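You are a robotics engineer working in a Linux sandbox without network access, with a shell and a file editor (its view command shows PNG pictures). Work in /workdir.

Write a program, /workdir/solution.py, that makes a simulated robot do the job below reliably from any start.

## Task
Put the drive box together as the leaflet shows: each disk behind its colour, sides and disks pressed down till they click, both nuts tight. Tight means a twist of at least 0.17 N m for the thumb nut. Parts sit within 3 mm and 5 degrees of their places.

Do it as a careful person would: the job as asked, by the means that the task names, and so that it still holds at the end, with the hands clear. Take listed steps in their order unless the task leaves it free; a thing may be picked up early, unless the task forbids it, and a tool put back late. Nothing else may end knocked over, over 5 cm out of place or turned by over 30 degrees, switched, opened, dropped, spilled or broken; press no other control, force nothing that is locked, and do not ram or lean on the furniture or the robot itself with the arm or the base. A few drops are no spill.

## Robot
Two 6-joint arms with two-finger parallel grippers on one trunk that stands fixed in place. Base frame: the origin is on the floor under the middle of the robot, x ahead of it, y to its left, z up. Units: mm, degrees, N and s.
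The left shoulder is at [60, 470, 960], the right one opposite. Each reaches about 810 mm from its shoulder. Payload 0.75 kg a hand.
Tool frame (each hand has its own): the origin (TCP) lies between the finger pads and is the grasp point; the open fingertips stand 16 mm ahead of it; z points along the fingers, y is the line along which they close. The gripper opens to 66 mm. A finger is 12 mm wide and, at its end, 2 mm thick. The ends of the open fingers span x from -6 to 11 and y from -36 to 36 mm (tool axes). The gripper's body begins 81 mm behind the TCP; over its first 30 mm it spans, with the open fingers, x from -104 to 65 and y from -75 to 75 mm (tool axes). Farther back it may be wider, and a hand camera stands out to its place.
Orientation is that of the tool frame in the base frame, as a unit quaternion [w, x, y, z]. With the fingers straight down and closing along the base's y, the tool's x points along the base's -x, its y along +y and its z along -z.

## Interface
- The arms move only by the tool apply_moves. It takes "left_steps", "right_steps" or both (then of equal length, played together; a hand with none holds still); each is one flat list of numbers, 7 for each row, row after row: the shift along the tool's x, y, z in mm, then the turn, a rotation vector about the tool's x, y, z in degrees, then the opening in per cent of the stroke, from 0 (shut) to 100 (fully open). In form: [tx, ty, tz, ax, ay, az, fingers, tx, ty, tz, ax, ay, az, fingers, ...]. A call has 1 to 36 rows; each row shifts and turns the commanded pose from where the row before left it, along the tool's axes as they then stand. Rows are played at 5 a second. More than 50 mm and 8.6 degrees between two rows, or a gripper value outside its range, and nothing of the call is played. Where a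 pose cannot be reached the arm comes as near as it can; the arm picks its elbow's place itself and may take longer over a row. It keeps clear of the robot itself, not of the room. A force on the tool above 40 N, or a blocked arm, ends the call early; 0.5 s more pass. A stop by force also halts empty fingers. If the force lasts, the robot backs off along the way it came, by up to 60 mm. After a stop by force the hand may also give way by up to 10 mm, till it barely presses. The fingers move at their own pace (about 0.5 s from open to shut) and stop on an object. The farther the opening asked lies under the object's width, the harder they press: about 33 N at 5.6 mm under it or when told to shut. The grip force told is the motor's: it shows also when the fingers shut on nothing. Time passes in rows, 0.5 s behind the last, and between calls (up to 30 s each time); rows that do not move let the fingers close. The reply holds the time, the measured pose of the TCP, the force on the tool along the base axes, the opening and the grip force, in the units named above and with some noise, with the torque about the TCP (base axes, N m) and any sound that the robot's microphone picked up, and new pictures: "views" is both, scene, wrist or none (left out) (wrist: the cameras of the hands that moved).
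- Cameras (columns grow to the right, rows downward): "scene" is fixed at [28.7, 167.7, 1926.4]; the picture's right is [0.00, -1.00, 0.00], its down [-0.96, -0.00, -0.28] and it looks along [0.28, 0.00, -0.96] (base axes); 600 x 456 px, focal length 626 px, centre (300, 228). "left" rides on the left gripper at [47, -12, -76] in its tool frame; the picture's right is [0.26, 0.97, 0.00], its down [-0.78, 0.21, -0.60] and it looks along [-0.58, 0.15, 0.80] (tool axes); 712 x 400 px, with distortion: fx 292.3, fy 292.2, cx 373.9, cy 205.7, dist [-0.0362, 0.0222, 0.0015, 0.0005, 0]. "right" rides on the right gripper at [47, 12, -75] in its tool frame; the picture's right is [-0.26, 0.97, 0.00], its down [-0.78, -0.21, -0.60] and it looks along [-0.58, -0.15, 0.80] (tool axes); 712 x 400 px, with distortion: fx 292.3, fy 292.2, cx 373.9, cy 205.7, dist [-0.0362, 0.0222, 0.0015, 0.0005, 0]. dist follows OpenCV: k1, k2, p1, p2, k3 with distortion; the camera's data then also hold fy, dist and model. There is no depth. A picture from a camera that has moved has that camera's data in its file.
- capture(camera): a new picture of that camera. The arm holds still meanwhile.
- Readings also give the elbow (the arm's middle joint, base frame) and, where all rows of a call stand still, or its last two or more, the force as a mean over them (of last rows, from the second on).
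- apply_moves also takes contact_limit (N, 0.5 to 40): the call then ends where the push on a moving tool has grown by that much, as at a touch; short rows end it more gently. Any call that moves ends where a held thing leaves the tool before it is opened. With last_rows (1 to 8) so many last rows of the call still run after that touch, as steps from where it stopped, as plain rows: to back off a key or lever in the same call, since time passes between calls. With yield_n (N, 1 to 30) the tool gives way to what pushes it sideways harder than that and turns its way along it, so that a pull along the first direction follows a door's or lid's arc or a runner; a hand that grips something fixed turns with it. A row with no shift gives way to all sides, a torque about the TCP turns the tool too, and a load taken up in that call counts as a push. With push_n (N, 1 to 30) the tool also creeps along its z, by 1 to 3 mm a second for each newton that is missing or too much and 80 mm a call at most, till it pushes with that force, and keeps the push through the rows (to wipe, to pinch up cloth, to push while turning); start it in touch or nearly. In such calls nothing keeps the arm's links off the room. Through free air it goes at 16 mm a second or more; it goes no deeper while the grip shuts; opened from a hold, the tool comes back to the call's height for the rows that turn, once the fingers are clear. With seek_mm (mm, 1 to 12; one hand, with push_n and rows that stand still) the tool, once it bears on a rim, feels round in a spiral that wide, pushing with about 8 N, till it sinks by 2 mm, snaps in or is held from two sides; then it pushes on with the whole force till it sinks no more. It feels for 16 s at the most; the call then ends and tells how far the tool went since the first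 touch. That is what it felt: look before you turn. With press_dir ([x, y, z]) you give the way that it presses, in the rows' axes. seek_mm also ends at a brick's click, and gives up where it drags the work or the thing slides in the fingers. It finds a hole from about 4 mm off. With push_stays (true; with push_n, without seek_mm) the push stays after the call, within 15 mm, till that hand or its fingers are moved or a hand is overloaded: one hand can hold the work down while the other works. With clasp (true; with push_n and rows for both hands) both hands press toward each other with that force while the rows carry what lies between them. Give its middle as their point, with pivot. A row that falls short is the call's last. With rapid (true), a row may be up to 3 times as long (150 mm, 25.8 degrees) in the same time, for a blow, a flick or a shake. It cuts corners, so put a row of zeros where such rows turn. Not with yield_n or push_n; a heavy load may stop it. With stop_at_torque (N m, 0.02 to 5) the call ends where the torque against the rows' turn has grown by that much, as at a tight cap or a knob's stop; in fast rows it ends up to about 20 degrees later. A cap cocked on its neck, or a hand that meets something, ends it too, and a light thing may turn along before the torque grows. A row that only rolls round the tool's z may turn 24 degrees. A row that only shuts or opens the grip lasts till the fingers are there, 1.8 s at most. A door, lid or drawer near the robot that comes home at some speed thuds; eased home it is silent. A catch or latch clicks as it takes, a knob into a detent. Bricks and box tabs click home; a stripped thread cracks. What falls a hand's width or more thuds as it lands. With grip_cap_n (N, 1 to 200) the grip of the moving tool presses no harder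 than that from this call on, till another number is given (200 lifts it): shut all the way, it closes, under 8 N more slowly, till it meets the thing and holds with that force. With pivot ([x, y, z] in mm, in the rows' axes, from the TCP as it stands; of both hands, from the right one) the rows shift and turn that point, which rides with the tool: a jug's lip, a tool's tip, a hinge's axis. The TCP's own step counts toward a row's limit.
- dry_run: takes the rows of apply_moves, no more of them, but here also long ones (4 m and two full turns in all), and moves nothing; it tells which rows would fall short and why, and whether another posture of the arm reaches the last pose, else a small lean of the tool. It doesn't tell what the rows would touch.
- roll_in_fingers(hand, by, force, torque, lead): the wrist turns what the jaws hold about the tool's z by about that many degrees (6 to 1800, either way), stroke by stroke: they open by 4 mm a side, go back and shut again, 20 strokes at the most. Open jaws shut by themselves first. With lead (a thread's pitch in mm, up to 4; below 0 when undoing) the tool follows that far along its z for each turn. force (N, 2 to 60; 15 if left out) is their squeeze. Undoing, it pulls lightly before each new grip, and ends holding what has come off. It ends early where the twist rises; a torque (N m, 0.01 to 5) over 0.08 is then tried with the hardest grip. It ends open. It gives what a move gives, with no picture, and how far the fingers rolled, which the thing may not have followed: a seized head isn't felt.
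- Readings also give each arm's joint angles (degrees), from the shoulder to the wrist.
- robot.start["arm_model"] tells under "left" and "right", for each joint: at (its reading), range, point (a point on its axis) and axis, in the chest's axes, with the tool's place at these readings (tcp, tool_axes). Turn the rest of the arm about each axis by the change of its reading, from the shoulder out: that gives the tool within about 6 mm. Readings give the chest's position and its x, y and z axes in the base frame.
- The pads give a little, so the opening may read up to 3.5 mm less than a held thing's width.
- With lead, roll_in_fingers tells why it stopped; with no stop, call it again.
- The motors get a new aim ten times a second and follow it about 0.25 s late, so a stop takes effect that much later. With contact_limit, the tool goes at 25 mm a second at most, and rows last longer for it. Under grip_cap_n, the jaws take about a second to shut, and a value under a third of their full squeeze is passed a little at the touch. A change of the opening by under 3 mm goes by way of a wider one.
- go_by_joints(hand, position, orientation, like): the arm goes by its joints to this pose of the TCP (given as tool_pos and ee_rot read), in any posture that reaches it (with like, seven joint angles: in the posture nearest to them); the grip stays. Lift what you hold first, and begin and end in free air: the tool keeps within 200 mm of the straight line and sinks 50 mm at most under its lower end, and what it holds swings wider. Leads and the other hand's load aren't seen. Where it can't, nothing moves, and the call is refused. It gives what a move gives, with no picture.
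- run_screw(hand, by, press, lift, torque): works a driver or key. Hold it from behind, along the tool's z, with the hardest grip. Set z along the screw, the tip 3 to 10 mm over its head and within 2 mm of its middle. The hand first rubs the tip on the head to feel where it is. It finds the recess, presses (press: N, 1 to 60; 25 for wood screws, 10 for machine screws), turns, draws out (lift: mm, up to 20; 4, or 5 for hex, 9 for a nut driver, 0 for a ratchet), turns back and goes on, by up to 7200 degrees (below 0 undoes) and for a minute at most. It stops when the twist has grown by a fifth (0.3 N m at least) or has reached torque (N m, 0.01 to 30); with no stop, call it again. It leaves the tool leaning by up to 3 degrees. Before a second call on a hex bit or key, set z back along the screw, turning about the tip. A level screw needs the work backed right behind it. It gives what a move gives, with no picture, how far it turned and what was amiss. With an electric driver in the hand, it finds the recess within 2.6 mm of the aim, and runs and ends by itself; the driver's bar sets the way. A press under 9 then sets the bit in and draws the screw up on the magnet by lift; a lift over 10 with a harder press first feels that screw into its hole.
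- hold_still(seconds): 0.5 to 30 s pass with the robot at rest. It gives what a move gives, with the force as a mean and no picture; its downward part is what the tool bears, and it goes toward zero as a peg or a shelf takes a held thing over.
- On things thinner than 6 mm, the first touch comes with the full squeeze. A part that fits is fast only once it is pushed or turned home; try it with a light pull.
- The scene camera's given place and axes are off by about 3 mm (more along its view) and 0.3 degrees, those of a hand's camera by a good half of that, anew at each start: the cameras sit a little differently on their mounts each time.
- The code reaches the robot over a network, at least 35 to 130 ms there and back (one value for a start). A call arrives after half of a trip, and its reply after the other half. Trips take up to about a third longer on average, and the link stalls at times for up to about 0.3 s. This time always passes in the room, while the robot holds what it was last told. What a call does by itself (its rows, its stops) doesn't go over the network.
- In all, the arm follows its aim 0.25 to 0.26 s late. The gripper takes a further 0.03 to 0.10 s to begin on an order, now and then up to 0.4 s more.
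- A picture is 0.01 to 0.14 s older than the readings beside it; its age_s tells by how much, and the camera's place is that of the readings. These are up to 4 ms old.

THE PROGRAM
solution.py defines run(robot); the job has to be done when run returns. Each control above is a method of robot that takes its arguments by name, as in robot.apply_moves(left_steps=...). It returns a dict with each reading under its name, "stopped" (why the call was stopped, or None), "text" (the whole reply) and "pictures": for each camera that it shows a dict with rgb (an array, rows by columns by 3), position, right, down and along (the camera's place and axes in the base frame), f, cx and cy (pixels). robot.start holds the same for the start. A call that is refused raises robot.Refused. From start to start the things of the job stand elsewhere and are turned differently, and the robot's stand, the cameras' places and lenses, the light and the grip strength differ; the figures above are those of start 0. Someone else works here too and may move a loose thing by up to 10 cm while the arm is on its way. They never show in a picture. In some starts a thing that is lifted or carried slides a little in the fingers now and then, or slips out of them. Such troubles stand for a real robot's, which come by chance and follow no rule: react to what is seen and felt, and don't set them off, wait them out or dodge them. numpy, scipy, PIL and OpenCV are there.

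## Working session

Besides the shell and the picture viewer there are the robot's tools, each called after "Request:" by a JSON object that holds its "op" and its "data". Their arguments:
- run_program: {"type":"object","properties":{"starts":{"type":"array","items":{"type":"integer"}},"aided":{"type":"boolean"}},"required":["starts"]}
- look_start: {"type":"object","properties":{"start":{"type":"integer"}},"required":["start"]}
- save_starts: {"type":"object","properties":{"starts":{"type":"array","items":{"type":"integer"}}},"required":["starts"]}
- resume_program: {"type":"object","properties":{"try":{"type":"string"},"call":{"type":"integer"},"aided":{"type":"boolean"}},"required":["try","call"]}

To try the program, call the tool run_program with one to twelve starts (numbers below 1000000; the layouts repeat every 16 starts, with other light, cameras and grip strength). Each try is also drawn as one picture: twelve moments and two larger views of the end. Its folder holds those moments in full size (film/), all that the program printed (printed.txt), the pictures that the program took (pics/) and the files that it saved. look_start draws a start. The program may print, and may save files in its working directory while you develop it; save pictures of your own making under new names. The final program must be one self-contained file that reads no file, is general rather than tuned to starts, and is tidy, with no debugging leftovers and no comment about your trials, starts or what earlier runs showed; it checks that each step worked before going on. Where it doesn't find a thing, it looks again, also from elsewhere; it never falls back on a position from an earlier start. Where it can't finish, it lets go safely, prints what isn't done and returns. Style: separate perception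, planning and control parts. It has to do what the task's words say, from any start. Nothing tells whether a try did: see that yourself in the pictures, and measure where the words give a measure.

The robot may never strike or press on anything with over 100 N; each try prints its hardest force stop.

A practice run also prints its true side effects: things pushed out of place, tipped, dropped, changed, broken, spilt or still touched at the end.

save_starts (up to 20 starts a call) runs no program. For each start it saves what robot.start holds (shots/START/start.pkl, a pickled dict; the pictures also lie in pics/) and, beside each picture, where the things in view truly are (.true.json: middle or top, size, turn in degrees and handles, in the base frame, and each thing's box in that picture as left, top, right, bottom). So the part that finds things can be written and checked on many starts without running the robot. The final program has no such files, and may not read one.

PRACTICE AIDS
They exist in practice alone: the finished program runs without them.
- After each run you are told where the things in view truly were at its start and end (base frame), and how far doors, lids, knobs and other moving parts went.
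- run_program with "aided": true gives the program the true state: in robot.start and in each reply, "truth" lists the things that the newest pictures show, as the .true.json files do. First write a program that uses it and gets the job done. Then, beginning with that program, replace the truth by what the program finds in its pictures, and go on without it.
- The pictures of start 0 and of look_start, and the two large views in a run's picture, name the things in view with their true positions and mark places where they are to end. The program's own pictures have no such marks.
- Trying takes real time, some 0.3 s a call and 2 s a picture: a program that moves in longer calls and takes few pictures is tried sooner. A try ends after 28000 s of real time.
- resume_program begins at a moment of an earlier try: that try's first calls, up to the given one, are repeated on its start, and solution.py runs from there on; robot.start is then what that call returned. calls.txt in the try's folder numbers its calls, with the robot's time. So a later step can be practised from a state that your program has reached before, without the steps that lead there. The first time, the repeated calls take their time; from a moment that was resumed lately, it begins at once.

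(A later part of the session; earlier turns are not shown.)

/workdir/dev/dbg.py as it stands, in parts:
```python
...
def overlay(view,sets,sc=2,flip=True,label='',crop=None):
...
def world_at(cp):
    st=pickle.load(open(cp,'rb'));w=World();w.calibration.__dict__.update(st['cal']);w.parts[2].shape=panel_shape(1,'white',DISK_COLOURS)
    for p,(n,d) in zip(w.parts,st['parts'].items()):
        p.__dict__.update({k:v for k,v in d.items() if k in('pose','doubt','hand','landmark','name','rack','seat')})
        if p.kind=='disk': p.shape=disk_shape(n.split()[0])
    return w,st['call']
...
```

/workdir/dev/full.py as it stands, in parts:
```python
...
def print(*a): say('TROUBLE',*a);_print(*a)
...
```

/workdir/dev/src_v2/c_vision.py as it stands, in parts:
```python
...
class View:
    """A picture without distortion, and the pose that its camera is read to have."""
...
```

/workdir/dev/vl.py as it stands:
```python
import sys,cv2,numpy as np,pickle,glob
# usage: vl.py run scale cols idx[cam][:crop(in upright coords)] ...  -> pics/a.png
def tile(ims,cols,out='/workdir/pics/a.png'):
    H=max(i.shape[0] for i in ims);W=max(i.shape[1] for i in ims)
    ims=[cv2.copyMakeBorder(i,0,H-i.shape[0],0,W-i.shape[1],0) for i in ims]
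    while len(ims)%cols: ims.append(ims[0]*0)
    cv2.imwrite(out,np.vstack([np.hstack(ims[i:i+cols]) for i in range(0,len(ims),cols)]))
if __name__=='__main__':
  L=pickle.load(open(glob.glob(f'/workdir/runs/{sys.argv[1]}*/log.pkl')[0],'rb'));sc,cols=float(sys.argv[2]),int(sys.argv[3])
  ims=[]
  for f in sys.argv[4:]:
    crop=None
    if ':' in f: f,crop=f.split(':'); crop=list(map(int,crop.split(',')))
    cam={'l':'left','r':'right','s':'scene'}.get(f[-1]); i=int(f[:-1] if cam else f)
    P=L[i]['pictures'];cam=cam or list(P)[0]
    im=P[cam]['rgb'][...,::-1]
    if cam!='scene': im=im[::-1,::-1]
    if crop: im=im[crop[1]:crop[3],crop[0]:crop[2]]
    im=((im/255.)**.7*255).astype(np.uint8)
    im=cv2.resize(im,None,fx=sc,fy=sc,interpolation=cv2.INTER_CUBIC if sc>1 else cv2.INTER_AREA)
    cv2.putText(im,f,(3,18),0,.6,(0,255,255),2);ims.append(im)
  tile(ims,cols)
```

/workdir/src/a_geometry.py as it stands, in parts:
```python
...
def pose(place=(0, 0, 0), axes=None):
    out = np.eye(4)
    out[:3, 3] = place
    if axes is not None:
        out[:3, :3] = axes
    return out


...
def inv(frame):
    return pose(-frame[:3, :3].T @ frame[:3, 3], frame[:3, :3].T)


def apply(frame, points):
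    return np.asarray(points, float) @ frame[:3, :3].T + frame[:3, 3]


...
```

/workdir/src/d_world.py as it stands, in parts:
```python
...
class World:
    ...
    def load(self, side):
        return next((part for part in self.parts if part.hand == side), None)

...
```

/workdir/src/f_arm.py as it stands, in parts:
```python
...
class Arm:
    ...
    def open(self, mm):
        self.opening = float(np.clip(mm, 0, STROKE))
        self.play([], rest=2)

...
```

Request:
{"op": "run_program", "data": {"starts": [300,301,302,303,304,305,306,307,308,309,310,311], "aided": true}}

```text
start 300: the program ran to its end; ended at 337 s after 157 calls; force stops 0; side effects: none; picture: runs/023_start300/film.png
truly, at the start (base frame, mm): backplane board middle [300.0, 225.0, 764.0], turned -90.0 degrees; fan cassette middle [380.0, -61.0, 802.0], turned -90.0 degrees; dust filter middle [380.0, -1.0, 802.0], turned -90.0 degrees; controller card middle [380.0, 53.0, 802.0], turned -90.0 degrees; drive box lid middle [440.0, 558.0, 762.0], turned 16.0 degrees; front side panel middle [415.0, 427.0, 807.0], turned 0.0 degrees; rear side panel middle [415.0, 378.0, 807.0], turned 0.0 degrees; red disk drive middle [500.0, -19.0, 805.0], turned -90.0 degrees; yellow disk drive middle [500.0, 65.0, 805.0], turned -90.0 degrees; green disk drive middle [500.0, -61.0, 805.0], turned -90.0 degrees; blue disk drive middle [500.0, 23.0, 805.0], turned -90.0 degrees; thumb nut middle [290.0, 50.0, 760.0], turned -90.0 degrees; thumb nut middle [290.0, -20.0, 760.0], turned -90.0 degrees; drive box base middle [420.0, 225.0, 821.0], turned -90.0 degrees; blue job board middle [405.0, 225.0, 762.0], turned -90.0 degrees; drive box leaflet middle [706.0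, 224.0, 873.0], turned -89.0 degrees
truly, at the end (base frame, mm): backplane board middle [301.0, 221.0, 768.0], turned -88.0 degrees; fan cassette middle [380.0, -61.0, 802.0], turned -90.0 degrees; dust filter middle [380.0, -1.0, 802.0], turned -90.0 degrees; controller card middle [361.0, 78.0, 775.0], turned -90.0 degrees; drive box lid middle [438.0, 565.0, 763.0], turned 10.0 degrees; front side panel middle [415.0, 427.0, 807.0], turned 0.0 degrees; rear side panel middle [415.0, 378.0, 807.0], turned 0.0 degrees; red disk drive middle [399.0, 632.0, 751.0], turned 41.0 degrees; yellow disk drive middle [566.0, 667.0, 755.0], turned -17.0 degrees; green disk drive middle [476.0, 677.0, 747.0], turned 32.0 degrees; blue disk drive middle [618.0, 636.0, 745.0], turned 112.0 degrees; thumb nut middle [290.0, 50.0, 760.0], turned -90.0 degrees; thumb nut middle [332.0, -15.0, 760.0], turned -76.0 degrees; drive box base middle [420.0, 225.0, 821.0], turned -90.0 degrees; blue job board middle [405.0, 225.0, 762.0], turned -90.0 degrees

start 301: the program ran to its end; ended at 231 s after 113 calls; force stops 0; side effects: none; picture: runs/023_start301/film.png
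truly, at the start (base frame, mm): backplane board middle [350.0, 225.0, 764.0], turned -90.0 degrees; fan cassette middle [430.0, -61.0, 802.0], turned -90.0 degrees; dust filter middle [430.0, -1.0, 802.0], turned -90.0 degrees; controller card middle [430.0, 53.0, 802.0], turned -90.0 degrees; drive box lid middle [455.0, 590.0, 760.0], turned 56.0 degrees; front side panel middle [465.0, 427.0, 807.0], turned 0.0 degrees; rear side panel middle [465.0, 378.0, 807.0], turned 0.0 degrees; red disk drive middle [550.0, -19.0, 805.0], turned -90.0 degrees; yellow disk drive middle [550.0, 65.0, 805.0], turned -90.0 degrees; green disk drive middle [550.0, -61.0, 805.0], turned -90.0 degrees; blue disk drive middle [550.0, 23.0, 805.0], turned -90.0 degrees; thumb nut middle [325.0, 66.0, 760.0], turned 6.0 degrees; thumb nut middle [340.0, -20.0, 760.0], turned -90.0 degrees; drive box base middle [470.0, 225.0, 821.0], turned -90.0 degrees; blue job board middle [455.0, 225.0, 762.0], turned -90.0 degrees; drive box leaflet middle [776.0, 236.0, 873.0], turned -88.0 degrees
truly, at the end (base frame, mm): backplane board middle [350.0, 225.0, 764.0], turned -90.0 degrees; fan cassette middle [430.0, -61.0, 802.0], turned -90.0 degrees; dust filter middle [430.0, -1.0, 802.0], turned -90.0 degrees; controller card middle [430.0, 53.0, 802.0], turned -90.0 degrees; drive box lid middle [455.0, 589.0, 762.0], turned 56.0 degrees; front side panel middle [474.0, 496.0, 758.0], turned -1.0 degrees; rear side panel middle [465.0, 378.0, 807.0], turned 0.0 degrees; red disk drive middle [550.0, -19.0, 805.0], turned -90.0 degrees; yellow disk drive middle [550.0, 65.0, 805.0], turned -90.0 degrees; green disk drive middle [550.0, -61.0, 805.0], turned -90.0 degrees; blue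 disk drive middle [553.0, 14.0, 816.0], turned -90.0 degrees; thumb nut middle [325.0, 66.0, 760.0], turned 6.0 degrees; thumb nut middle [332.0, -61.0, 760.0], turned 55.0 degrees; drive box base middle [470.0, 225.0, 821.0], turned -90.0 degrees; blue job board middle [455.0, 225.0, 762.0], turned -90.0 degrees

start 302: the program ran to its end; ended at 300 s after 146 calls; force stops 0; side effects: none; picture: runs/023_start302/film.png
truly, at the start (base frame, mm): backplane board middle [350.0, 125.0, 764.0], turned -90.0 degrees; fan cassette middle [430.0, -161.0, 802.0], turned -90.0 degrees; dust filter middle [430.0, -101.0, 802.0], turned -90.0 degrees; controller card middle [430.0, -47.0, 802.0], turned -90.0 degrees; drive box lid middle [529.0, 469.0, 762.0], turned 156.0 degrees; front side panel middle [465.0, 327.0, 807.0], turned 0.0 degrees; rear side panel middle [465.0, 278.0, 807.0], turned 0.0 degrees; red disk drive middle [550.0, -119.0, 805.0], turned -90.0 degrees; yellow disk drive middle [550.0, -35.0, 805.0], turned -90.0 degrees; green disk drive middle [550.0, -161.0, 805.0], turned -90.0 degrees; blue disk drive middle [550.0, -77.0, 805.0], turned -90.0 degrees; thumb nut middle [340.0, -50.0, 760.0], turned -90.0 degrees; thumb nut middle [340.0, -120.0, 760.0], turned -90.0 degrees; drive box base middle [470.0, 125.0, 821.0], turned -90.0 degrees; blue job board middle [455.0, 125.0, 762.0], turned -90.0 degrees
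truly, at the end (base frame, mm): backplane board middle [350.0, 125.0, 764.0], turned -90.0 degrees; fan cassette middle [430.0, -161.0, 802.0], turned -90.0 degrees; dust filter middle [430.0, -101.0, 802.0], turned -90.0 degrees; controller card middle [430.0, -48.0, 802.0], turned -90.0 degrees; drive box lid middle [529.0, 470.0, 762.0], turned 156.0 degrees; front side panel middle [470.0, 297.0, 806.0], turned 0.0 degrees; rear side panel middle [465.0, 277.0, 807.0], turned 0.0 degrees; red disk drive middle [614.0, -498.0, 750.0], turned 6.0 degrees; yellow disk drive middle [413.0, 607.0, 745.0], turned -11.0 degrees; green disk drive middle [549.0, -161.0, 805.0], turned -90.0 degrees; blue disk drive middle [616.0, -478.0, 760.0], turned 6.0 degrees; thumb nut middle [340.0, -120.0, 760.0], turned -90.0 degrees

start 303: the program ran to its end; ended at 379 s after 182 calls; force stops 0; side effects: store disk0 was dropped, not set down; store disk2 was dropped, not set down; store disk3 was dropped, not set down; picture: runs/023_start303/film.png
truly, at the start (base frame, mm): backplane board middle [350.0, 125.0, 764.0], turned -90.0 degrees; fan cassette middle [430.0, -161.0, 802.0], turned -90.0 degrees; dust filter middle [430.0, -101.0, 802.0], turned -90.0 degrees; controller card middle [430.0, -47.0, 802.0], turned -90.0 degrees; drive box lid middle [496.0, 500.0, 760.0], turned 73.0 degrees; front side panel middle [465.0, 327.0, 807.0], turned 0.0 degrees; rear side panel middle [465.0, 278.0, 807.0], turned 0.0 degrees; red disk drive middle [550.0, -119.0, 805.0], turned -90.0 degrees; yellow disk drive middle [550.0, -35.0, 805.0], turned -90.0 degrees; green disk drive middle [550.0, -161.0, 805.0], turned -90.0 degrees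; blue disk drive middle [550.0, -77.0, 805.0], turned -90.0 degrees; thumb nut middle [340.0, -50.0, 760.0], turned -90.0 degrees; thumb nut middle [322.0, -101.0, 760.0], turned 148.0 degrees; drive box base middle [470.0, 125.0, 821.0], turned -90.0 degrees; blue job board middle [455.0, 125.0, 762.0], turned -90.0 degrees
truly, at the end (base frame, mm): backplane board middle [350.0, 125.0, 764.0], turned -90.0 degrees; fan cassette middle [517.0, -115.0, 781.0], turned -126.0 degrees; dust filter middle [567.0, -444.0, 770.0], turned -129.0 degrees; controller card middle [607.0, 512.0, 743.0], turned -30.0 degrees; drive box lid middle [498.0, 496.0, 760.0], turned 75.0 degrees; front side panel middle [465.0, 327.0, 807.0], turned 0.0 degrees; rear side panel middle [465.0, 278.0, 807.0], turned 0.0 degrees; red disk drive middle [546.0, -525.0, 755.0], turned -59.0 degrees; yellow disk drive middle [515.0, 594.0, 749.0], turned 90.0 degrees; green disk drive middle [568.0, -531.0, 746.0], turned -58.0 degrees; blue disk drive middle [542.0, -491.0, 763.0], turned -59.0 degrees; thumb nut middle [340.0, -50.0, 760.0], turned -90.0 degrees; thumb nut middle [324.0, -107.0, 760.0], turned 149.0 degrees

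start 304: the program ran to its end; ended at 261 s after 115 calls; force stops 0; side effects: none; picture: runs/023_start304/film.png
truly, at the start (base frame, mm): backplane board middle [300.0, 225.0, 764.0], turned -90.0 degrees; fan cassette middle [380.0, -61.0, 802.0], turned -90.0 degrees; dust filter middle [380.0, -1.0, 802.0], turned -90.0 degrees; controller card middle [380.0, 53.0, 802.0], turned -90.0 degrees; drive box lid middle [415.0, 505.0, 762.0], turned 0.0 degrees; front side panel middle [415.0, 427.0, 807.0], turned 0.0 degrees; rear side panel middle [415.0, 378.0, 807.0], turned 0.0 degrees; red disk drive middle [500.0, -19.0, 805.0], turned -90.0 degrees; yellow disk drive middle [500.0, 65.0, 805.0], turned -90.0 degrees; green disk drive middle [500.0, -61.0, 805.0], turned -90.0 degrees; blue disk drive middle [500.0, 23.0, 805.0], turned -90.0 degrees; thumb nut middle [310.0, 68.0, 760.0], turned -86.0 degrees; thumb nut middle [290.0, -20.0, 760.0], turned -90.0 degrees; drive box base middle [420.0, 225.0, 821.0], turned -90.0 degrees; blue job board middle [405.0, 225.0, 762.0], turned -90.0 degrees; drive box leaflet middle [706.0, 116.0, 873.0], turned -85.0 degrees
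truly, at the end (base frame, mm): backplane board middle [300.0, 225.0, 764.0], turned -90.0 degrees; fan cassette middle [380.0, -61.0, 802.0], turned -90.0 degrees; dust filter middle [380.0, -1.0, 802.0], turned -90.0 degrees; controller card middle [380.0, 53.0, 802.0], turned -90.0 degrees; drive box lid middle [415.0, 505.0, 762.0], turned 0.0 degrees; front side panel middle [415.0, 427.0, 807.0], turned 0.0 degrees; rear side panel middle [415.0, 378.0, 807.0], turned 0.0 degrees; red disk drive middle [432.0, 580.0, 753.0], turned -90.0 degrees; yellow disk drive middle [603.0, 665.0, 745.0], turned -102.0 degrees; green disk drive middle [598.0, 605.0, 754.0], turned -53.0 degrees; blue disk drive middle [705.0, 683.0, 745.0], turned 95.0 degrees; thumb nut middle [310.0, 68.0, 760.0], turned -86.0 degrees; thumb nut middle [323.0, -33.0, 760.0], turned -134.0 degrees; drive box base middle [420.0, 225.0, 821.0], turned -90.0 degrees; blue job board middle [405.0, 225.0, 762.0], turned -90.0 degrees
Traceback (most recent call last):
  File "solution.py", line 2058, in _p
    r=_play(self,aims,rest,**o);LOG[-1].update(side=self.side,aim=self.aim.copy(),q=self.joints.copy(),sense=self.sense.copy(),tool=self.tool,tag=TAG[0]);return r
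  File "solution.py", line 1434, in play
    raise Trouble(f'the {self.side} arm was stopped: {reply["stopped"] or "out of reach"}')
<run_path>.Trouble: the left arm was stopped: stopped in row 24 (left hand): the held thing left the tool; the commanded pose is now the measured one

start 305: the program ran to its end; ended at 320 s after 161 calls; force stops 0; side effects: store disk0 was dropped, not set down; store disk3 was dropped, not set down; store disk2 was dropped, not set down; picture: runs/023_start305/film.png
truly, at the start (base frame, mm): backplane board middle [300.0, 125.0, 764.0], turned -90.0 degrees; fan cassette middle [380.0, -161.0, 802.0], turned -90.0 degrees; dust filter middle [380.0, -101.0, 802.0], turned -90.0 degrees; controller card middle [380.0, -47.0, 802.0], turned -90.0 degrees; drive box lid middle [498.0, 421.0, 762.0], turned 14.0 degrees; front side panel middle [415.0, 327.0, 807.0], turned 0.0 degrees; rear side panel middle [415.0, 278.0, 807.0], turned 0.0 degrees; red disk drive middle [500.0, -119.0, 805.0], turned -90.0 degrees; yellow disk drive middle [500.0, -35.0, 805.0], turned -90.0 degrees; green disk drive middle [500.0, -161.0, 805.0], turned -90.0 degrees; blue disk drive middle [500.0, -77.0, 805.0], turned -90.0 degrees; thumb nut middle [290.0, -50.0, 760.0], turned -90.0 degrees; thumb nut middle [290.0, -120.0, 760.0], turned -90.0 degrees; drive box base middle [420.0, 125.0, 821.0], turned -90.0 degrees; blue job board middle [405.0, 125.0, 762.0], turned -90.0 degrees; blue staff t-shirt middle [627.0, -365.0, 784.0], its own corners (two of the hem, then the upper outer ends) [[533.0, -373.0, 743.0], [637.0, -347.0, 742.0], [546.0, -494.0, 752.0], [558.0, -306.0, 741.0]], the middle of its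 top edge [737.0, -397.0, 745.0], 12% lying open
truly, at the end (base frame, mm): backplane board middle [300.0, 125.0, 764.0], turned -90.0 degrees; fan cassette middle [380.0, -161.0, 802.0], turned -90.0 degrees; dust filter middle [380.0, -104.0, 802.0], turned -90.0 degrees; controller card middle [375.0, -75.0, 794.0], turned -89.0 degrees; drive box lid middle [498.0, 421.0, 762.0], turned 14.0 degrees; front side panel middle [415.0, 328.0, 807.0], turned 0.0 degrees; rear side panel middle [415.0, 278.0, 807.0], turned 0.0 degrees; red disk drive middle [596.0, -416.0, 773.0], turned -109.0 degrees; yellow disk drive middle [487.0, 506.0, 753.0], turned -76.0 degrees; green disk drive middle [605.0, -433.0, 777.0], turned -109.0 degrees; blue disk drive middle [605.0, -447.0, 780.0], turned -109.0 degrees; thumb nut middle [283.0, -66.0, 763.0], turned -29.0 degrees; thumb nut middle [290.0, -120.0, 760.0], turned -90.0 degrees; blue staff t-shirt middle [625.0, -364.0, 774.0], its own corners (two of the hem, then the upper outer ends) [[531.0, -374.0, 742.0], [638.0, -345.0, 742.0], [561.0, -528.0, 754.0], [558.0, -306.0, 741.0]], the middle of its top edge [737.0, -398.0, 744.0], 12% lying open

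start 306: the program ran to its end; ended at 390 s after 186 calls; force stops 0; side effects: store disk3 was dropped, not set down; store back was dropped, not set down; store disk2 was dropped, not set down; picture: runs/023_start306/film.png
truly, at the start (base frame, mm): backplane board middle [350.0, 125.0, 764.0], turned -90.0 degrees; fan cassette middle [430.0, -161.0, 802.0], turned -90.0 degrees; dust filter middle [430.0, -101.0, 802.0], turned -90.0 degrees; controller card middle [430.0, -47.0, 802.0], turned -90.0 degrees; drive box lid middle [524.0, 484.0, 761.0], turned -105.0 degrees; front side panel middle [465.0, 327.0, 807.0], turned 0.0 degrees; rear side panel middle [465.0, 278.0, 807.0], turned 0.0 degrees; red disk drive middle [550.0, -119.0, 805.0], turned -90.0 degrees; yellow disk drive middle [550.0, -35.0, 805.0], turned -90.0 degrees; green disk drive middle [550.0, -161.0, 805.0], turned -90.0 degrees; blue disk drive middle [550.0, -77.0, 805.0], turned -90.0 degrees; thumb nut middle [332.0, -61.0, 760.0], turned -56.0 degrees; thumb nut middle [333.0, -134.0, 760.0], turned 150.0 degrees; drive box base middle [470.0, 125.0, 821.0], turned -90.0 degrees; blue job board middle [455.0, 125.0, 762.0], turned -90.0 degrees
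truly, at the end (base frame, mm): backplane board middle [350.0, 125.0, 764.0], turned -90.0 degrees; fan cassette middle [430.0, -161.0, 802.0], turned -90.0 degrees; dust filter middle [530.0, -364.0, 752.0], turned 15.0 degrees; controller card middle [634.0, 536.0, 743.0], turned -12.0 degrees; drive box lid middle [525.0, 485.0, 761.0], turned -104.0 degrees; front side panel middle [465.0, 327.0, 807.0], turned 0.0 degrees; rear side panel middle [465.0, 300.0, 829.0], turned -2.0 degrees; red disk drive middle [541.0, -490.0, 755.0], turned -11.0 degrees; yellow disk drive middle [481.0, 577.0, 750.0], turned 91.0 degrees; green disk drive middle [532.0, -390.0, 745.0], turned -5.0 degrees; blue disk drive middle [556.0, -501.0, 746.0], turned -11.0 degrees; thumb nut middle [330.0, -65.0, 760.0], turned -56.0 degrees; thumb nut middle [333.0, -134.0, 760.0], turned 150.0 degrees

start 307: the program ran to its end; ended at 389 s after 190 calls; force stops 0; side effects: none; picture: runs/023_start307/film.png
truly, at the start (base frame, mm): backplane board middle [350.0, 125.0, 764.0], turned -90.0 degrees; fan cassette middle [430.0, -161.0, 802.0], turned -90.0 degrees; dust filter middle [430.0, -101.0, 802.0], turned -90.0 degrees; controller card middle [430.0, -47.0, 802.0], turned -90.0 degrees; drive box lid middle [444.0, 458.0, 762.0], turned 30.0 degrees; front side panel middle [465.0, 327.0, 807.0], turned 0.0 degrees; rear side panel middle [465.0, 278.0, 807.0], turned 0.0 degrees; red disk drive middle [550.0, -119.0, 805.0], turned -90.0 degrees; yellow disk drive middle [550.0, -35.0, 805.0], turned -90.0 degrees; green disk drive middle [550.0, -161.0, 805.0], turned -90.0 degrees; blue disk drive middle [550.0, -77.0, 805.0],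 turned -90.0 degrees; thumb nut middle [340.0, -50.0, 760.0], turned -90.0 degrees; thumb nut middle [340.0, -120.0, 760.0], turned -90.0 degrees; drive box base middle [470.0, 125.0, 821.0], turned -90.0 degrees; blue job board middle [455.0, 125.0, 762.0], turned -90.0 degrees; drive box leaflet middle [743.0, 146.0, 873.0], turned -92.0 degrees
truly, at the end (base frame, mm): backplane board middle [359.0, 122.0, 768.0], turned -91.0 degrees; fan cassette middle [424.0, -237.0, 756.0], turned 90.0 degrees; dust filter middle [699.0, -520.0, 763.0], turned -167.0 degrees; controller card middle [534.0, 515.0, 751.0], turned -105.0 degrees; drive box lid middle [444.0, 460.0, 763.0], turned 30.0 degrees; front side panel middle [465.0, 327.0, 807.0], turned 0.0 degrees; rear side panel middle [465.0, 278.0, 807.0], turned 0.0 degrees; red disk drive middle [585.0, -473.0, 759.0], turned 56.0 degrees; yellow disk drive middle [415.0, 585.0, 775.0], turned -97.0 degrees; green disk drive middle [616.0, -490.0, 750.0], turned 10.0 degrees; blue disk drive middle [520.0, -455.0, 745.0], turned 155.0 degrees; thumb nut middle [375.0, -73.0, 760.0], turned -164.0 degrees; thumb nut middle [340.0, -120.0, 760.0], turned -90.0 degrees

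start 308: the program ran to its end; ended at 371 s after 180 calls; force stops 0; side effects: store disk0 was dropped, not set down; store disk3 was dropped, not set down; store disk1 was dropped, not set down; store disk2 was dropped, not set down; picture: runs/023_start308/film.png
truly, at the start (base frame, mm): backplane board middle [350.0, 125.0, 764.0], turned -90.0 degrees; fan cassette middle [430.0, -161.0, 802.0], turned -90.0 degrees; dust filter middle [430.0, -101.0, 802.0], turned -90.0 degrees; controller card middle [430.0, -47.0, 802.0], turned -90.0 degrees; drive box lid middle [455.0, 495.0, 760.0], turned -77.0 degrees; front side panel middle [465.0, 327.0, 807.0], turned 0.0 degrees; rear side panel middle [465.0, 278.0, 807.0], turned 0.0 degrees; red disk drive middle [550.0, -119.0, 805.0], turned -90.0 degrees; yellow disk drive middle [550.0, -35.0, 805.0], turned -90.0 degrees; green disk drive middle [550.0, -161.0, 805.0], turned -90.0 degrees; blue disk drive middle [550.0, -77.0, 805.0], turned -90.0 degrees; thumb nut middle [340.0, -50.0, 760.0], turned -90.0 degrees; thumb nut middle [340.0, -120.0, 760.0], turned -90.0 degrees; drive box base middle [470.0, 125.0, 821.0], turned -90.0 degrees; blue job board middle [455.0, 125.0, 762.0], turned -90.0 degrees
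truly, at the end (base frame, mm): backplane board middle [352.0, 118.0, 768.0], turned -88.0 degrees; fan cassette middle [374.0, -160.0, 799.0], turned -91.0 degrees; dust filter middle [663.0, -437.0, 791.0], turned -115.0 degrees; controller card middle [437.0, 563.0, 755.0], turned -96.0 degrees; drive box lid middle [455.0, 495.0, 760.0], turned -77.0 degrees; front side panel middle [465.0, 327.0, 807.0], turned 0.0 degrees; rear side panel middle [465.0, 278.0, 807.0], turned 0.0 degrees; red disk drive middle [508.0, -458.0, 760.0], turned -55.0 degrees; yellow disk drive middle [527.0, -508.0, 745.0], turned -96.0 degrees; green disk drive middle [570.0, -439.0, 767.0], turned -139.0 degrees; blue disk drive middle [524.0, -475.0, 755.0], turned -55.0 degrees; thumb nut middle [340.0, -120.0, 760.0], turned -90.0 degrees

start 309: the program ran to its end; ended at 315 s after 156 calls; force stops 0; side effects: store disk2 was dropped, not set down; store disk1 was dropped, not set down; store disk3 was dropped, not set down; store front was dropped, not set down; store disk0 was dropped, not set down; picture: runs/023_start309/film.png
truly, at the start (base frame, mm): backplane board middle [400.0, 125.0, 764.0], turned -90.0 degrees; fan cassette middle [480.0, -161.0, 802.0], turned -90.0 degrees; dust filter middle [480.0, -101.0, 802.0], turned -90.0 degrees; controller card middle [480.0, -47.0, 802.0], turned -90.0 degrees; drive box lid middle [536.0, 484.0, 761.0], turned 57.0 degrees; front side panel middle [515.0, 327.0, 807.0], turned 0.0 degrees; rear side panel middle [515.0, 278.0, 807.0], turned 0.0 degrees; red disk drive middle [600.0, -119.0, 805.0], turned -90.0 degrees; yellow disk drive middle [600.0, -35.0, 805.0], turned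 -90.0 degrees; green disk drive middle [600.0, -161.0, 805.0], turned -90.0 degrees; blue disk drive middle [600.0, -77.0, 805.0], turned -90.0 degrees; thumb nut middle [390.0, -50.0, 760.0], turned -90.0 degrees; thumb nut middle [406.0, -117.0, 760.0], turned -175.0 degrees; drive box base middle [520.0, 125.0, 821.0], turned -90.0 degrees; blue job board middle [505.0, 125.0, 762.0], turned -90.0 degrees
truly, at the end (base frame, mm): backplane board middle [400.0, 125.0, 764.0], turned -90.0 degrees; fan cassette middle [480.0, -161.0, 802.0], turned -90.0 degrees; dust filter middle [480.0, -101.0, 802.0], turned -90.0 degrees; controller card middle [557.0, -82.0, 776.0], turned 5.0 degrees; drive box lid middle [536.0, 484.0, 761.0], turned 57.0 degrees; front side panel middle [524.0, 345.0, 784.0], turned -1.0 degrees; rear side panel middle [515.0, 278.0, 807.0], turned 0.0 degrees; red disk drive middle [503.0, -384.0, 745.0], turned -1.0 degrees; yellow disk drive middle [694.0, -487.0, 753.0], turned -21.0 degrees; green disk drive middle [679.0, -471.0, 759.0], turned -21.0 degrees; blue disk drive middle [680.0, -453.0, 768.0], turned -21.0 degrees; thumb nut middle [390.0, -50.0, 760.0], turned -90.0 degrees; thumb nut middle [406.0, -116.0, 760.0], turned -177.0 degrees

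start 310: the program ran to its end; ended at 389 s after 181 calls; force stops 0; side effects: store disk0 was dropped, not set down; store disk2 was dropped, not set down; store disk3 was dropped, not set down; picture: runs/023_start310/film.png
truly, at the start (base frame, mm): backplane board middle [300.0, 125.0, 764.0], turned -90.0 degrees; fan cassette middle [380.0, -161.0, 802.0], turned -90.0 degrees; dust filter middle [380.0, -101.0, 802.0], turned -90.0 degrees; controller card middle [380.0, -47.0, 802.0], turned -90.0 degrees; drive box lid middle [419.0, 505.0, 759.0], turned -56.0 degrees; front side panel middle [415.0, 327.0, 807.0], turned 0.0 degrees; rear side panel middle [415.0, 278.0, 807.0], turned 0.0 degrees; red disk drive middle [500.0, -119.0, 805.0], turned -90.0 degrees; yellow disk drive middle [500.0, -35.0, 805.0], turned -90.0 degrees; green disk drive middle [500.0, -161.0, 805.0], turned -90.0 degrees; blue disk drive middle [500.0, -77.0, 805.0], turned -90.0 degrees; thumb nut middle [310.0, -65.0, 760.0], turned -179.0 degrees; thumb nut middle [312.0, -109.0, 760.0], turned -88.0 degrees; drive box base middle [420.0, 125.0, 821.0], turned -90.0 degrees; blue job board middle [405.0, 125.0, 762.0], turned -90.0 degrees; drive box leaflet middle [711.0, 28.0, 873.0], turned -84.0 degrees
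truly, at the end (base frame, mm): backplane board middle [302.0, 121.0, 768.0], turned -90.0 degrees; fan cassette middle [380.0, -161.0, 802.0], turned -90.0 degrees; dust filter middle [463.0, -113.0, 785.0], turned -76.0 degrees; controller card middle [693.0, 544.0, 743.0], turned 4.0 degrees; drive box lid middle [419.0, 505.0, 759.0], turned -56.0 degrees; front side panel middle [415.0, 327.0, 807.0], turned 0.0 degrees; rear side panel middle [415.0, 278.0, 807.0], turned 0.0 degrees; red disk drive middle [614.0, -413.0, 777.0], turned -111.0 degrees; yellow disk drive middle [502.0, 591.0, 745.0], turned -74.0 degrees; green disk drive middle [619.0, -430.0, 780.0], turned -111.0 degrees; blue disk drive middle [555.0, -531.0, 747.0], turned -90.0 degrees; blue staff t-shirt middle [628.0, -361.0, 774.0], its own corners (two of the hem, then the upper outer ends) [[532.0, -375.0, 743.0], [638.0, -345.0, 742.0], [557.0, -518.0, 742.0], [558.0, -306.0, 741.0]], the middle of its top edge [738.0, -397.0, 744.0], 12% lying open

start 311: the program ran to its end; ended at 293 s after 141 calls; force stops 0; side effects: none; picture: runs/023_start311/film.png
truly, at the start (base frame, mm): backplane board middle [350.0, 125.0, 764.0], turned -90.0 degrees; fan cassette middle [430.0, -161.0, 802.0], turned -90.0 degrees; dust filter middle [430.0, -101.0, 802.0], turned -90.0 degrees; controller card middle [430.0, -47.0, 802.0], turned -90.0 degrees; drive box lid middle [440.0, 428.0, 762.0], turned 5.0 degrees; front side panel middle [465.0, 327.0, 807.0], turned 0.0 degrees; rear side panel middle [465.0, 278.0, 807.0], turned 0.0 degrees; red disk drive middle [550.0, -119.0, 805.0], turned -90.0 degrees; yellow disk drive middle [550.0, -35.0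, 805.0], turned -90.0 degrees; green disk drive middle [550.0, -161.0, 805.0], turned -90.0 degrees; blue disk drive middle [550.0, -77.0, 805.0], turned -90.0 degrees; thumb nut middle [352.0, -43.0, 760.0], turned 175.0 degrees; thumb nut middle [340.0, -120.0, 760.0], turned -90.0 degrees; drive box base middle [470.0, 125.0, 821.0], turned -90.0 degrees; blue job board middle [455.0, 125.0, 762.0], turned -90.0 degrees
truly, at the end (base frame, mm): backplane board middle [351.0, 122.0, 768.0], turned -89.0 degrees; fan cassette middle [430.0, -161.0, 802.0], turned -90.0 degrees; dust filter middle [430.0, -101.0, 802.0], turned -90.0 degrees; controller card middle [430.0, -47.0, 802.0], turned -90.0 degrees; drive box lid middle [440.0, 428.0, 762.0], turned 5.0 degrees; front side panel middle [465.0, 327.0, 807.0], turned 0.0 degrees; rear side panel middle [465.0, 278.0, 807.0], turned 0.0 degrees; red disk drive middle [622.0, -98.0, 791.0], turned -81.0 degrees; yellow disk drive middle [417.0, 586.0, 775.0], turned -99.0 degrees; green disk drive middle [515.0, -470.0, 745.0], turned -177.0 degrees; blue disk drive middle [550.0, -75.0, 805.0], turned -90.0 degrees; thumb nut middle [352.0, -86.0, 760.0], turned -140.0 degrees; thumb nut middle [340.0, -120.0, 760.0], turned -90.0 degrees
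```

```bash
cd /workdir && cat dev/all.py dev/dbg.py dev/vf.py; grep -h FELL runs/023_start*/trace.txt | wc -l
```

```text
import glob
for f in sorted(glob.glob('/workdir/src/[a-z]_*.py'))+['/workdir/dev/dbg.py']: exec(compile(open(f).read(),f,'exec'))
import pickle,glob,sys,time
sys.path.insert(0,'/workdir/dev')
from vl import tile
import numpy as np,cv2
np.set_printoptions(precision=2,suppress=True,linewidth=200)
def folder(run): return sorted(glob.glob(f'/workdir/runs/{run}*'),key=len)[0]
class Pic(dict):
    def __missing__(s,k):
        if k=='rgb': return cv2.imdecode(s['png'],1)
        raise KeyError(k)
def load(run):
    L=pickle.load(open(folder(run)+'/log.pkl','rb'))
    for l in L:
        for c,p in l.get('pictures',{}).items(): l['pictures'][c]=Pic(p)
    return L
def overlay(view,sets,sc=2,flip=True,label='',crop=None):
    im=((view.rgb[...,::-1]/255.)**.7*255).astype(np.uint8)
    im=cv2.resize(im,None,fx=sc,fy=sc,interpolation=cv2.INTER_CUBIC)
    for pts,found,*col in sets:
        px=(view.pixels(pts)+.5)*sc-.5
        for (u,v),f in zip(px,np.broadcast_to(found,len(px))):
            if abs(u)<1e4 and abs(v)<1e4: cv2.circle(im,(int(u*16),int(v*16)),12 if sc>1.4 else 6,(col[0] if col else (0,255,0)) if f else (0,0,255),-1,cv2.LINE_AA,4)
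    if flip: im=im[::-1,::-1].copy()
    if crop: im=im[int(crop[1]*sc):int(crop[3]*sc),int(crop[0]*sc):int(crop[2]*sc)].copy()
    cv2.putText(im,label,(3,18),0,.6,(0,255,255),2)
    return im
def plot(series,title='',size=(500,260)):
    """series: list of (x,y)"""
    im=np.full((size[1],size[0],3),255,np.uint8);X=np.concatenate([s[0] for s in series]);Y=np.concatenate([s[1] for s in series])
    cols=[(0,0,0),(0,0,255),(0,160,0),(255,0,0),(0,160,220),(200,0,200),(160,160,0),(120,120,120)]
    f=lambda x,y:np.c_[40+(np.array(x)-X.min())/(np.ptp(X)+1e-9)*(size[0]-50),size[1]-15-(np.array(y)-Y.min())/(np.ptp(Y)+1e-9)*(size[1]-35)].astype(np.int32)
    for y in np.linspace(Y.min(),Y.max(),5):
        p=f([X.min()],[y])[0];cv2.line(im,(40,p[1]),(size[0],p[1]),(220,220,220));cv2.putText(im,'%.2f'%y,(0,p[1]+4),0,.35,(0,0,0))
    for (x,y),c in zip(series,cols*9):
        P=f(x,y);cv2.polylines(im,[P],False,c,1,cv2.LINE_AA)
        for p in P: cv2.circle(im,tuple(p),2,c,-1)
    cv2.putText(im,title+'  x %.1f..%.1f'%(X.min(),X.max()),(45,12),0,.4,(0,0,0));return im
def cps(run): return sorted(glob.glob(folder(run)+'/cp_*'),key=lambda s:int(s.split('_')[-1][:-4]))
def world_at(cp):
    st=pickle.load(open(cp,'rb'));w=World();w.calibration.__dict__.update(st['cal']);w.parts[2].shape=panel_shape(1,'white',DISK_COLOURS)
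    for p,(n,d) in zip(w.parts,st['parts'].items()):
        p.__dict__.update({k:v for k,v in d.items() if k in('pose','doubt','hand','landmark','name','rack','seat')})
        if p.kind=='disk': p.shape=disk_shape(n.split()[0])
    return w,st['call']
def readings(w,L,i):
    st={};[st.update(l) for l in L[:i+1]];w.take_readings(st)
def sight_at(w,L,i):
    readings(w,L,i);(c,p),=L[i]['pictures'].items()
    return w.overview(p) if c=='scene' else w.see(c,p)
# vf.py run scale cols call[:crop] ... ; prefix call with r for raw (no overlay)
exec(open('/workdir/dev/all.py').read())
L=load(sys.argv[1]);F=pickle.load(open(folder(sys.argv[1])+'/fits.pkl','rb'));ims=[]
for f in sys.argv[4:]:
    crop=None
    if ':' in f: f,crop=f.split(':');crop=list(map(int,crop.split(',')))
    raw=f[0]=='r';i=int(f.lstrip('r'));cam=list(L[i]['pictures'])[0];v=View(L[i]['pictures'][cam])
    fs=[x for x in F if x['call']==i and not raw]
    ims.append(overlay(v,[(x['points'],x['found'],(0,255,0) if k==0 else (255,255,0)) for k,x in enumerate(fs)],float(sys.argv[2]),cam!='scene',f'{i} {cam} '+' '.join('%.2f'%x['score'] for x in fs),crop))
tile(ims,int(sys.argv[3]))
34
```

```bash
cd /workdir && cat dev/vl.py | head -30; cat > t16.py <<'E'
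exec(open('/workdir/dev/all.py').read())
import re
cases=[]
for run in sorted(glob.glob('/workdir/runs/023_start*')):
    r=run.split('/')[-1];L=load(r)
    for line in open(run+'/trace.txt'):
        m=re.match(r'\[(\d+)\] CHECKPOINT FELL (.*) \[([\d ]*)\] ',line)
        if not m: continue
        call,name,calls=int(m[1]),m[2],list(map(int,m[3].split()))
        w,_=world_at(f'{run}/cp_{call}.pkl')
        base=[t for t in L[0]['truth'] if t['name']=='drive box base'][0]
        B=pose((*base['centre'][:2],752))
        key=name.split()[-1 if 'nut' in name else 0]
        T={}
        for i in calls:
            for t in L[i].get('truth',[]):
                if key in t['name'] and 'job' not in t['name'] and 'shirt' not in t['name']: T[tuple(np.round(t['centre'],0))]=t
        print(r[-3:],name,calls,[(np.round(apply(inv(B),t['centre'])).tolist(),t['yaw'],t['tilt']) for t in T.values()])
        cases.append(dict(run=r,call=call,name=name,calls=calls,truth=list(T.values()),B=B))
print(cases[0]['truth'][0])
pickle.dump(cases,open('dev/fell.pkl','wb'))
E
python3 t16.py
```

```text
import sys,cv2,numpy as np,pickle,glob
# usage: vl.py run scale cols idx[cam][:crop(in upright coords)] ...  -> pics/a.png
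def tile(ims,cols,out='/workdir/pics/a.png'):
    H=max(i.shape[0] for i in ims);W=max(i.shape[1] for i in ims)
    ims=[cv2.copyMakeBorder(i,0,H-i.shape[0],0,W-i.shape[1],0) for i in ims]
    while len(ims)%cols: ims.append(ims[0]*0)
    cv2.imwrite(out,np.vstack([np.hstack(ims[i:i+cols]) for i in range(0,len(ims),cols)]))
if __name__=='__main__':
  L=pickle.load(open(glob.glob(f'/workdir/runs/{sys.argv[1]}*/log.pkl')[0],'rb'));sc,cols=float(sys.argv[2]),int(sys.argv[3])
  ims=[]
  for f in sys.argv[4:]:
    crop=None
    if ':' in f: f,crop=f.split(':'); crop=list(map(int,crop.split(',')))
    cam={'l':'left','r':'right','s':'scene'}.get(f[-1]); i=int(f[:-1] if cam else f)
    P=L[i]['pictures'];cam=cam or list(P)[0]
    im=P[cam]['rgb'][...,::-1]
    if cam!='scene': im=im[::-1,::-1]
    if crop: im=im[crop[1]:crop[3],crop[0]:crop[2]]
    im=((im/255.)**.7*255).astype(np.uint8)
    im=cv2.resize(im,None,fx=sc,fy=sc,interpolation=cv2.INTER_CUBIC if sc>1 else cv2.INTER_AREA)
    cv2.putText(im,f,(3,18),0,.6,(0,255,255),2);ims.append(im)
  tile(ims,cols)
300 left nut [61, 64, 68] [([-130.0, -175.0, 8.0], -90.0, 0), ([-88.0, -240.0, 8.0], -76.0, 180)]
300 controller [129, 132, 135] [([-59.0, -147.0, 23.0], -90.0, 86)]
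300 backplane [147, 150, 154] [([-119.0, -4.0, 16.0], -88.0, 0)]
301 left nut [62, 65, 69] [([-145.0, -159.0, 8.0], 6.0, 0), ([-138.0, -286.0, 8.0], 55.0, 180)]
301 blue disk [84, 87, 91] [([83.0, -211.0, 64.0], -90.0, 12)]
301 front panel [104, 107, 110] [([4.0, 271.0, 6.0], -1.0, 89)]
302 left nut [62, 65, 69] [([-160.0, -197.0, 8.0], -30.0, 180), ([-130.0, -245.0, 8.0], -90.0, 0)]
302 green disk [116, 119, 123] [([79.0, -286.0, 53.0], -90.0, 0)]
302 front panel [137, 140, 143] [([0.0, 172.0, 54.0], 0.0, 14)]
303 left nut [60, 63, 66] [([-130.0, -175.0, 8.0], -90.0, 0), ([-146.0, -232.0, 8.0], 149.0, 0)]
303 fan [151, 154, 158] [([47.0, -240.0, 29.0], -127.0, 90)]
303 backplane [173, 176, 179] [([-120.0, 0.0, 12.0], -90.0, 0)]
304 left nut [61, 64, 68] [([-110.0, -157.0, 8.0], -86.0, 0), ([-97.0, -258.0, 8.0], -134.0, 180)]
305 left nut [62, 65, 69] [([-137.0, -191.0, 11.0], -29.0, 90), ([-130.0, -245.0, 8.0], -90.0, 0)]
305 controller [132, 135, 138] [([-45.0, -200.0, 42.0], -89.0, 29)]
305 front panel [152, 155, 158] [([-5.0, 203.0, 55.0], 0.0, 1)]
306 left nut [63, 66, 69] [([-140.0, -190.0, 8.0], -56.0, 0), ([-137.0, -259.0, 8.0], 150.0, 0)]
306 fan [156, 159, 163] [([-40.0, -286.0, 50.0], -90.0, 0)]
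306 rear panel [177, 180, 183] [([-5.0, 175.0, 77.0], -2.0, 26)]
307 left nut [63, 66, 69] [([-95.0, -198.0, 8.0], -164.0, 180), ([-130.0, -245.0, 8.0], -90.0, 0)]
307 fan [159, 162, 166] [([-46.0, -362.0, 4.0], 90.0, 100)]
307 backplane [181, 184, 187] [([-111.0, -3.0, 16.0], -91.0, 7)]
308 left nut [63, 66, 69] [([-315.0, -157.0, -695.0], 71.0, 90), ([-130.0, -245.0, 8.0], -90.0, 0)]
308 fan [149, 152, 156] [([-96.0, -285.0, 47.0], -91.0, 107)]
308 backplane [171, 174, 177] [([-118.0, -7.0, 16.0], -88.0, 7)]
309 left nut [61, 64, 68] [([-130.0, -175.0, 8.0], -90.0, 0), ([-114.0, -241.0, 8.0], -177.0, 0)]
309 controller [126, 129, 133] [([37.0, -207.0, 24.0], 5.0, 79)]
309 front panel [147, 150, 153] [([4.0, 220.0, 32.0], -1.0, 110)]
310 left nut [63, 67, 71] [([-106.0, -188.0, 8.0], -170.0, 0), ([-108.0, -234.0, 8.0], -88.0, 0)]
310 filter [150, 153, 157] [([43.0, -238.0, 33.0], -76.0, 90)]
310 backplane [172, 175, 178] [([-118.0, -4.0, 16.0], -90.0, 7)]
311 left nut [65, 68, 72] [([-118.0, -211.0, 8.0], -140.0, 180), ([-130.0, -245.0, 8.0], -90.0, 0)]
311 red disk [110, 113, 117] [([152.0, -223.0, 39.0], -81.0, 117)]
311 backplane [132, 135, 138] [([-119.0, -3.0, 16.0], -89.0, 0)]
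{'name': 'thumb nut', 'centre': [290.0, 50.0, 760.0], 'size': [24.0, 24.0, 16.0], 'yaw': -90.0, 'tilt': 0, 'foot_top_z': [752.0, 768.0]}
```

```bash
cd /workdir && for f in $(grep -l "left the tool" runs/*/trace.txt); do echo "== $f"; n=$(grep -n "STOPPED.*left the tool" $f | cut -d: -f1); for k in $n; do sed -n "$((k-2)),$((k+3))p" $f | cut -c1-170; echo; done; done
```

```text
== runs/016_start0/trace.txt
[491]  mv l tip [-0.1 100.5 133.4] w 38.2 F [-3 1 1] Mz 0.02 tw 0.02 g 0.0
[492]  mv l tip [-0.2 100.7 132.7] w 23.0 F [-2 1 4] Mz 0.01 tw 0.01 g 9.1
[493] STOPPED stopped in row 20 (left hand): the held thing left the tool; the commanded pose is now the measured one
[493]  mv l tip [9.6 98.5 136.4] w 4.3 F [4 0 -2] Mz 0.02 tw 0.02 g 2.5
[494]  mv l tip [9.5 99.2 136.7] w 9.4 F [1 0 -1] Mz -0.02 tw -0.02 g 0.2
[495]  mv l tip [11.0 97.7 195.1] w 9.4 F [1 0 -5] Mz 0.02 tw 0.02 g 0.0

[504]  mv l tip [0.1 99.3 129.0] w 38.2 F [2 -2 1] Mz -0.05 tw -0.05 g 0.0
[505]  mv l tip [-2.4 95.3 127.7] w 21.8 F [3 -5 4] Mz -0.1 tw -0.1 g 7.9
[506] STOPPED stopped in row 25 (left hand): the held thing left the tool; the commanded pose is now the measured one
[506]  mv l tip [-9.5 89.8 133.3] w 0.0 F [-7 -1 -2] Mz 0.04 tw 0.04 g 12.1
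[507]  mv l tip [-10.5 88.0 133.5] w 2.7 F [-7 -2 1] Mz 0.06 tw 0.06 g 0.0
[508]  mv l tip [-2.9 91.4 192.2] w 3.9 F [1 0 -5] Mz 0.03 tw 0.03 g 0.0

[517]  mv l tip [-0.1 99.2 130.5] w 38.6 F [-1 -1 -2] Mz -0.02 tw -0.02 g 0.2
[518]  mv l tip [-1.5 96.5 130.5] w 22.2 F [1 -3 1] Mz 0.04 tw 0.04 g 8.8
[519] STOPPED stopped in row 19 (left hand): the held thing left the tool; the commanded pose is now the measured one
[519]  mv l tip [-9.1 85.2 135.4] w 0.0 F [0 -4 1] Mz 0.0 tw 0.0 g 0.8
[520]  mv l tip [-9.6 82.8 135.6] w 3.5 F [-2 -3 -2] Mz 0.0 tw -0.0 g 0.0
[521]  mv l tip [-4.3 84.3 192.6] w 3.9 F [1 0 -4] Mz 0.01 tw 0.01 g 0.1

[530]  mv l tip [-2.1 96.7 130.0] w 22.6 F [3 -3 0] Mz -0.01 tw -0.01 g 8.8
[531]  mv l tip [-7.3 89.1 132.6] w 4.3 F [-4 -4 6] Mz 0.13 tw 0.13 g 2.1
[532] STOPPED stopped in row 2 (left hand): the held thing left the tool; the commanded pose is now the measured one
[532]  mv l tip [-9.6 90.0 132.6] w 0.0 F [-3 0 1] Mz 0.03 tw 0.03 g 26.2

== runs/018_start98/trace.txt
[254]  mv r tip [60.0 -202.0 89.4] w 23.8 F [5 7 -2] Mz -0.12 tw -0.11 g 0.1
[255]  mv r tip [60.0 -202.2 89.7] w 9.1 F [2 1 -1] Mz 0.17 tw 0.05 g 33.1
[256] STOPPED stopped in row 10 (right hand): the held thing left the tool; the commanded pose is now the measured one
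[256]  mv r [80.5 -178.9 31.9 0.2 0.0 -0.2] w 0.0 F [0 2 2] Mz -0.15 tw -0.07 g 26.0
[256] TROUBLE blue disk try 1: the right arm was stopped: stopped in row 10 (right hand): the held thing left the tool; the commanded pose is now the measured one
[257]  mv l tip [13.8 1.4 139.9] w 66.1 F [1 0 0] Mz 0.03 tw 0.03 g 0.0

== runs/022_start115/trace.txt
[75]  mv l tip [-19.7 151.9 91.7] w 21.1 F [1 0 2] Mz -0.02 tw -0.02 g 0.0
[76]  mv l tip [-19.7 152.0 91.3] w 6.3 F [0 1 6] Mz 0.02 tw 0.02 g 32.8
[77] STOPPED stopped in row 11 (left hand): the held thing left the tool; the commanded pose is now the measured one
[77]  mv l [-43.2 154.6 35.0 0.1 0.3 90.1] w 0.0 F [-1 1 -1] Mz 0.01 tw 0.01 g 25.6
[77] TROUBLE rear panel try 1: the left arm was stopped: stopped in row 11 (left hand): the held thing left the tool; the commanded pose is now the measured one
[78]  mv l [-43.2 154.6 35.0 0.1 0.3 90.1] w 0.0 F [-2 0 -1] Mz 0.0 tw -0.0 g 26.0

== runs/022_start119/trace.txt
[151]  mv r tip [60.9 -243.3 90.9] w 24.1 F [-6 -5 2] Mz -0.11 tw 0.03 g 0.1
[152]  mv r tip [60.9 -243.2 90.8] w 9.1 F [-5 -5 2] Mz 0.01 tw 0.09 g 26.5
[153] STOPPED stopped in row 10 (right hand): the held thing left the tool; the commanded pose is now the measured one
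[153]  mv r [80.3 -297.3 31.9 0.3 -0.3 -0.4] w 0.0 F [2 3 1] Mz -0.16 tw -0.03 g 20.1
[153] TROUBLE red disk try 1: the right arm was stopped: stopped in row 10 (right hand): the held thing left the tool; the commanded pose is now the measured one
[154]  mv l tip [-140.2 31.7 162.8] w 65.5 F [0 1 1] Mz -0.09 tw 0.1 g 0.0

[503]  mv l tip [-31.0 303.0 5.4] w 29.1 F [0 0 3] Mz -0.01 tw -0.01 g 0.0
[504]  mv l tip [-30.7 303.1 5.2] w 15.6 F [2 -1 7] Mz 0.06 tw 0.06 g 25.9
[505] STOPPED stopped in row 11 (left hand): the held thing left the tool; the commanded pose is now the measured one
[505]  mv l [-30.1 303.1 -70.0 0.6 -0.6 94.7] w 0.0 F [2 -1 1] Mz -0.05 tw -0.05 g 20.7
[505] TROUBLE lid try 1: the left arm was stopped: stopped in row 11 (left hand): the held thing left the tool; the commanded pose is now the measured one
[506]  mv l [-30.2 303.1 -70.1 0.6 -0.6 94.7] w 0.0 F [2 0 0] Mz -0.01 tw -0.01 g 20.3

== runs/022_start120/trace.txt
[77]  mv l tip [-20.2 151.5 91.6] w 21.6 F [-2 1 -2] Mz -0.01 tw -0.01 g 0.1
[78]  mv l tip [-20.2 151.6 91.7] w 6.2 F [0 0 -1] Mz -0.02 tw -0.02 g 33.0
[79] STOPPED stopped in row 10 (left hand): the held thing left the tool; the commanded pose is now the measured one
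[79]  mv l [-42.2 154.0 31.7 -0.1 0.2 90.1] w 0.0 F [1 0 1] Mz 0.0 tw 0.0 g 25.4
[79] TROUBLE rear panel try 1: the left arm was stopped: stopped in row 10 (left hand): the held thing left the tool; the commanded pose is now the measured one
[80]  mv l [-42.3 154.0 31.6 -0.1 0.2 90.1] w 0.0 F [0 0 2] Mz 0.0 tw 0.0 g 26.0

== runs/022_start133/trace.txt
[498]  mv r tip [-62.5 -284.9 69.8] w 14.0 F [-2 -2 3] Mz -0.12 tw 0.52 g 29.1
[499]  mv r [-40.7 -211.4 25.0 -0.3 -0.9 -0.4] w 14.0 F [2 4 -7] Mz -0.01 tw 0.04 g 29.0
[500] STOPPED stopped in row 8 (right hand): the held thing left the tool; the commanded pose is now the measured one
[500]  mv r [-37.6 -204.0 171.1 -0.2 -2.0 -0.2] w 0.0 F [0 1 2] Mz 0.1 tw -0.25 g 23.0
[500] TROUBLE fan try 1: the right arm was stopped: stopped in row 8 (right hand): the held thing left the tool; the commanded pose is now the measured one
[501]  mv l tip [2.9 78.4 171.4] w 65.6 F [7 -3 2] Mz 0.0 tw -0.0 g 0.1

== runs/023_start304/trace.txt
[110]  mv l [79.6 -261.4 32.5 0.3 0.3 -0.2] w 8.7 F [2 -2 -7] Mz -0.15 tw -0.03 g 33.1
[111]  mv l [86.2 -276.2 159.0 -8.2 -3.7 -0.1] w 8.7 F [8 -19 0] Mz 0.02 tw -0.02 g 32.5
[112] STOPPED stopped in row 24 (left hand): the held thing left the tool; the commanded pose is now the measured one
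[112]  mv l [131.7 344.8 89.9 -0.1 21.8 -1.9] w 0.0 F [-7 -3 -2] Mz 0.07 tw 0.04 g 25.1
[113]  mv l [-168.9 328.0 169.7 -1.3 50.5 2.5] w 0.0 F [4 1 1] Mz 0.01 tw 0.01 g 25.7
```

```bash
cd /workdir && cat > t17.py <<'E'
exec(open('/workdir/dev/all.py').read())
cases=pickle.load(open('dev/fell.pkl','rb'));ims=[]
for k,c in enumerate(cases):
    if 'nut' in c['name'] or c['truth'][0]['tilt']<2: continue
    L=load(c['run']);i=c['calls'][0];(cam,p),=L[i]['pictures'].items()
    ims.append(overlay(View(p),[],0.75,True,f"{k} {c['run'][-3:]} {c['name']}",(110,30,610,400)))
tile(ims,4)
E
python3 t17.py
```

```text
(no output)
```

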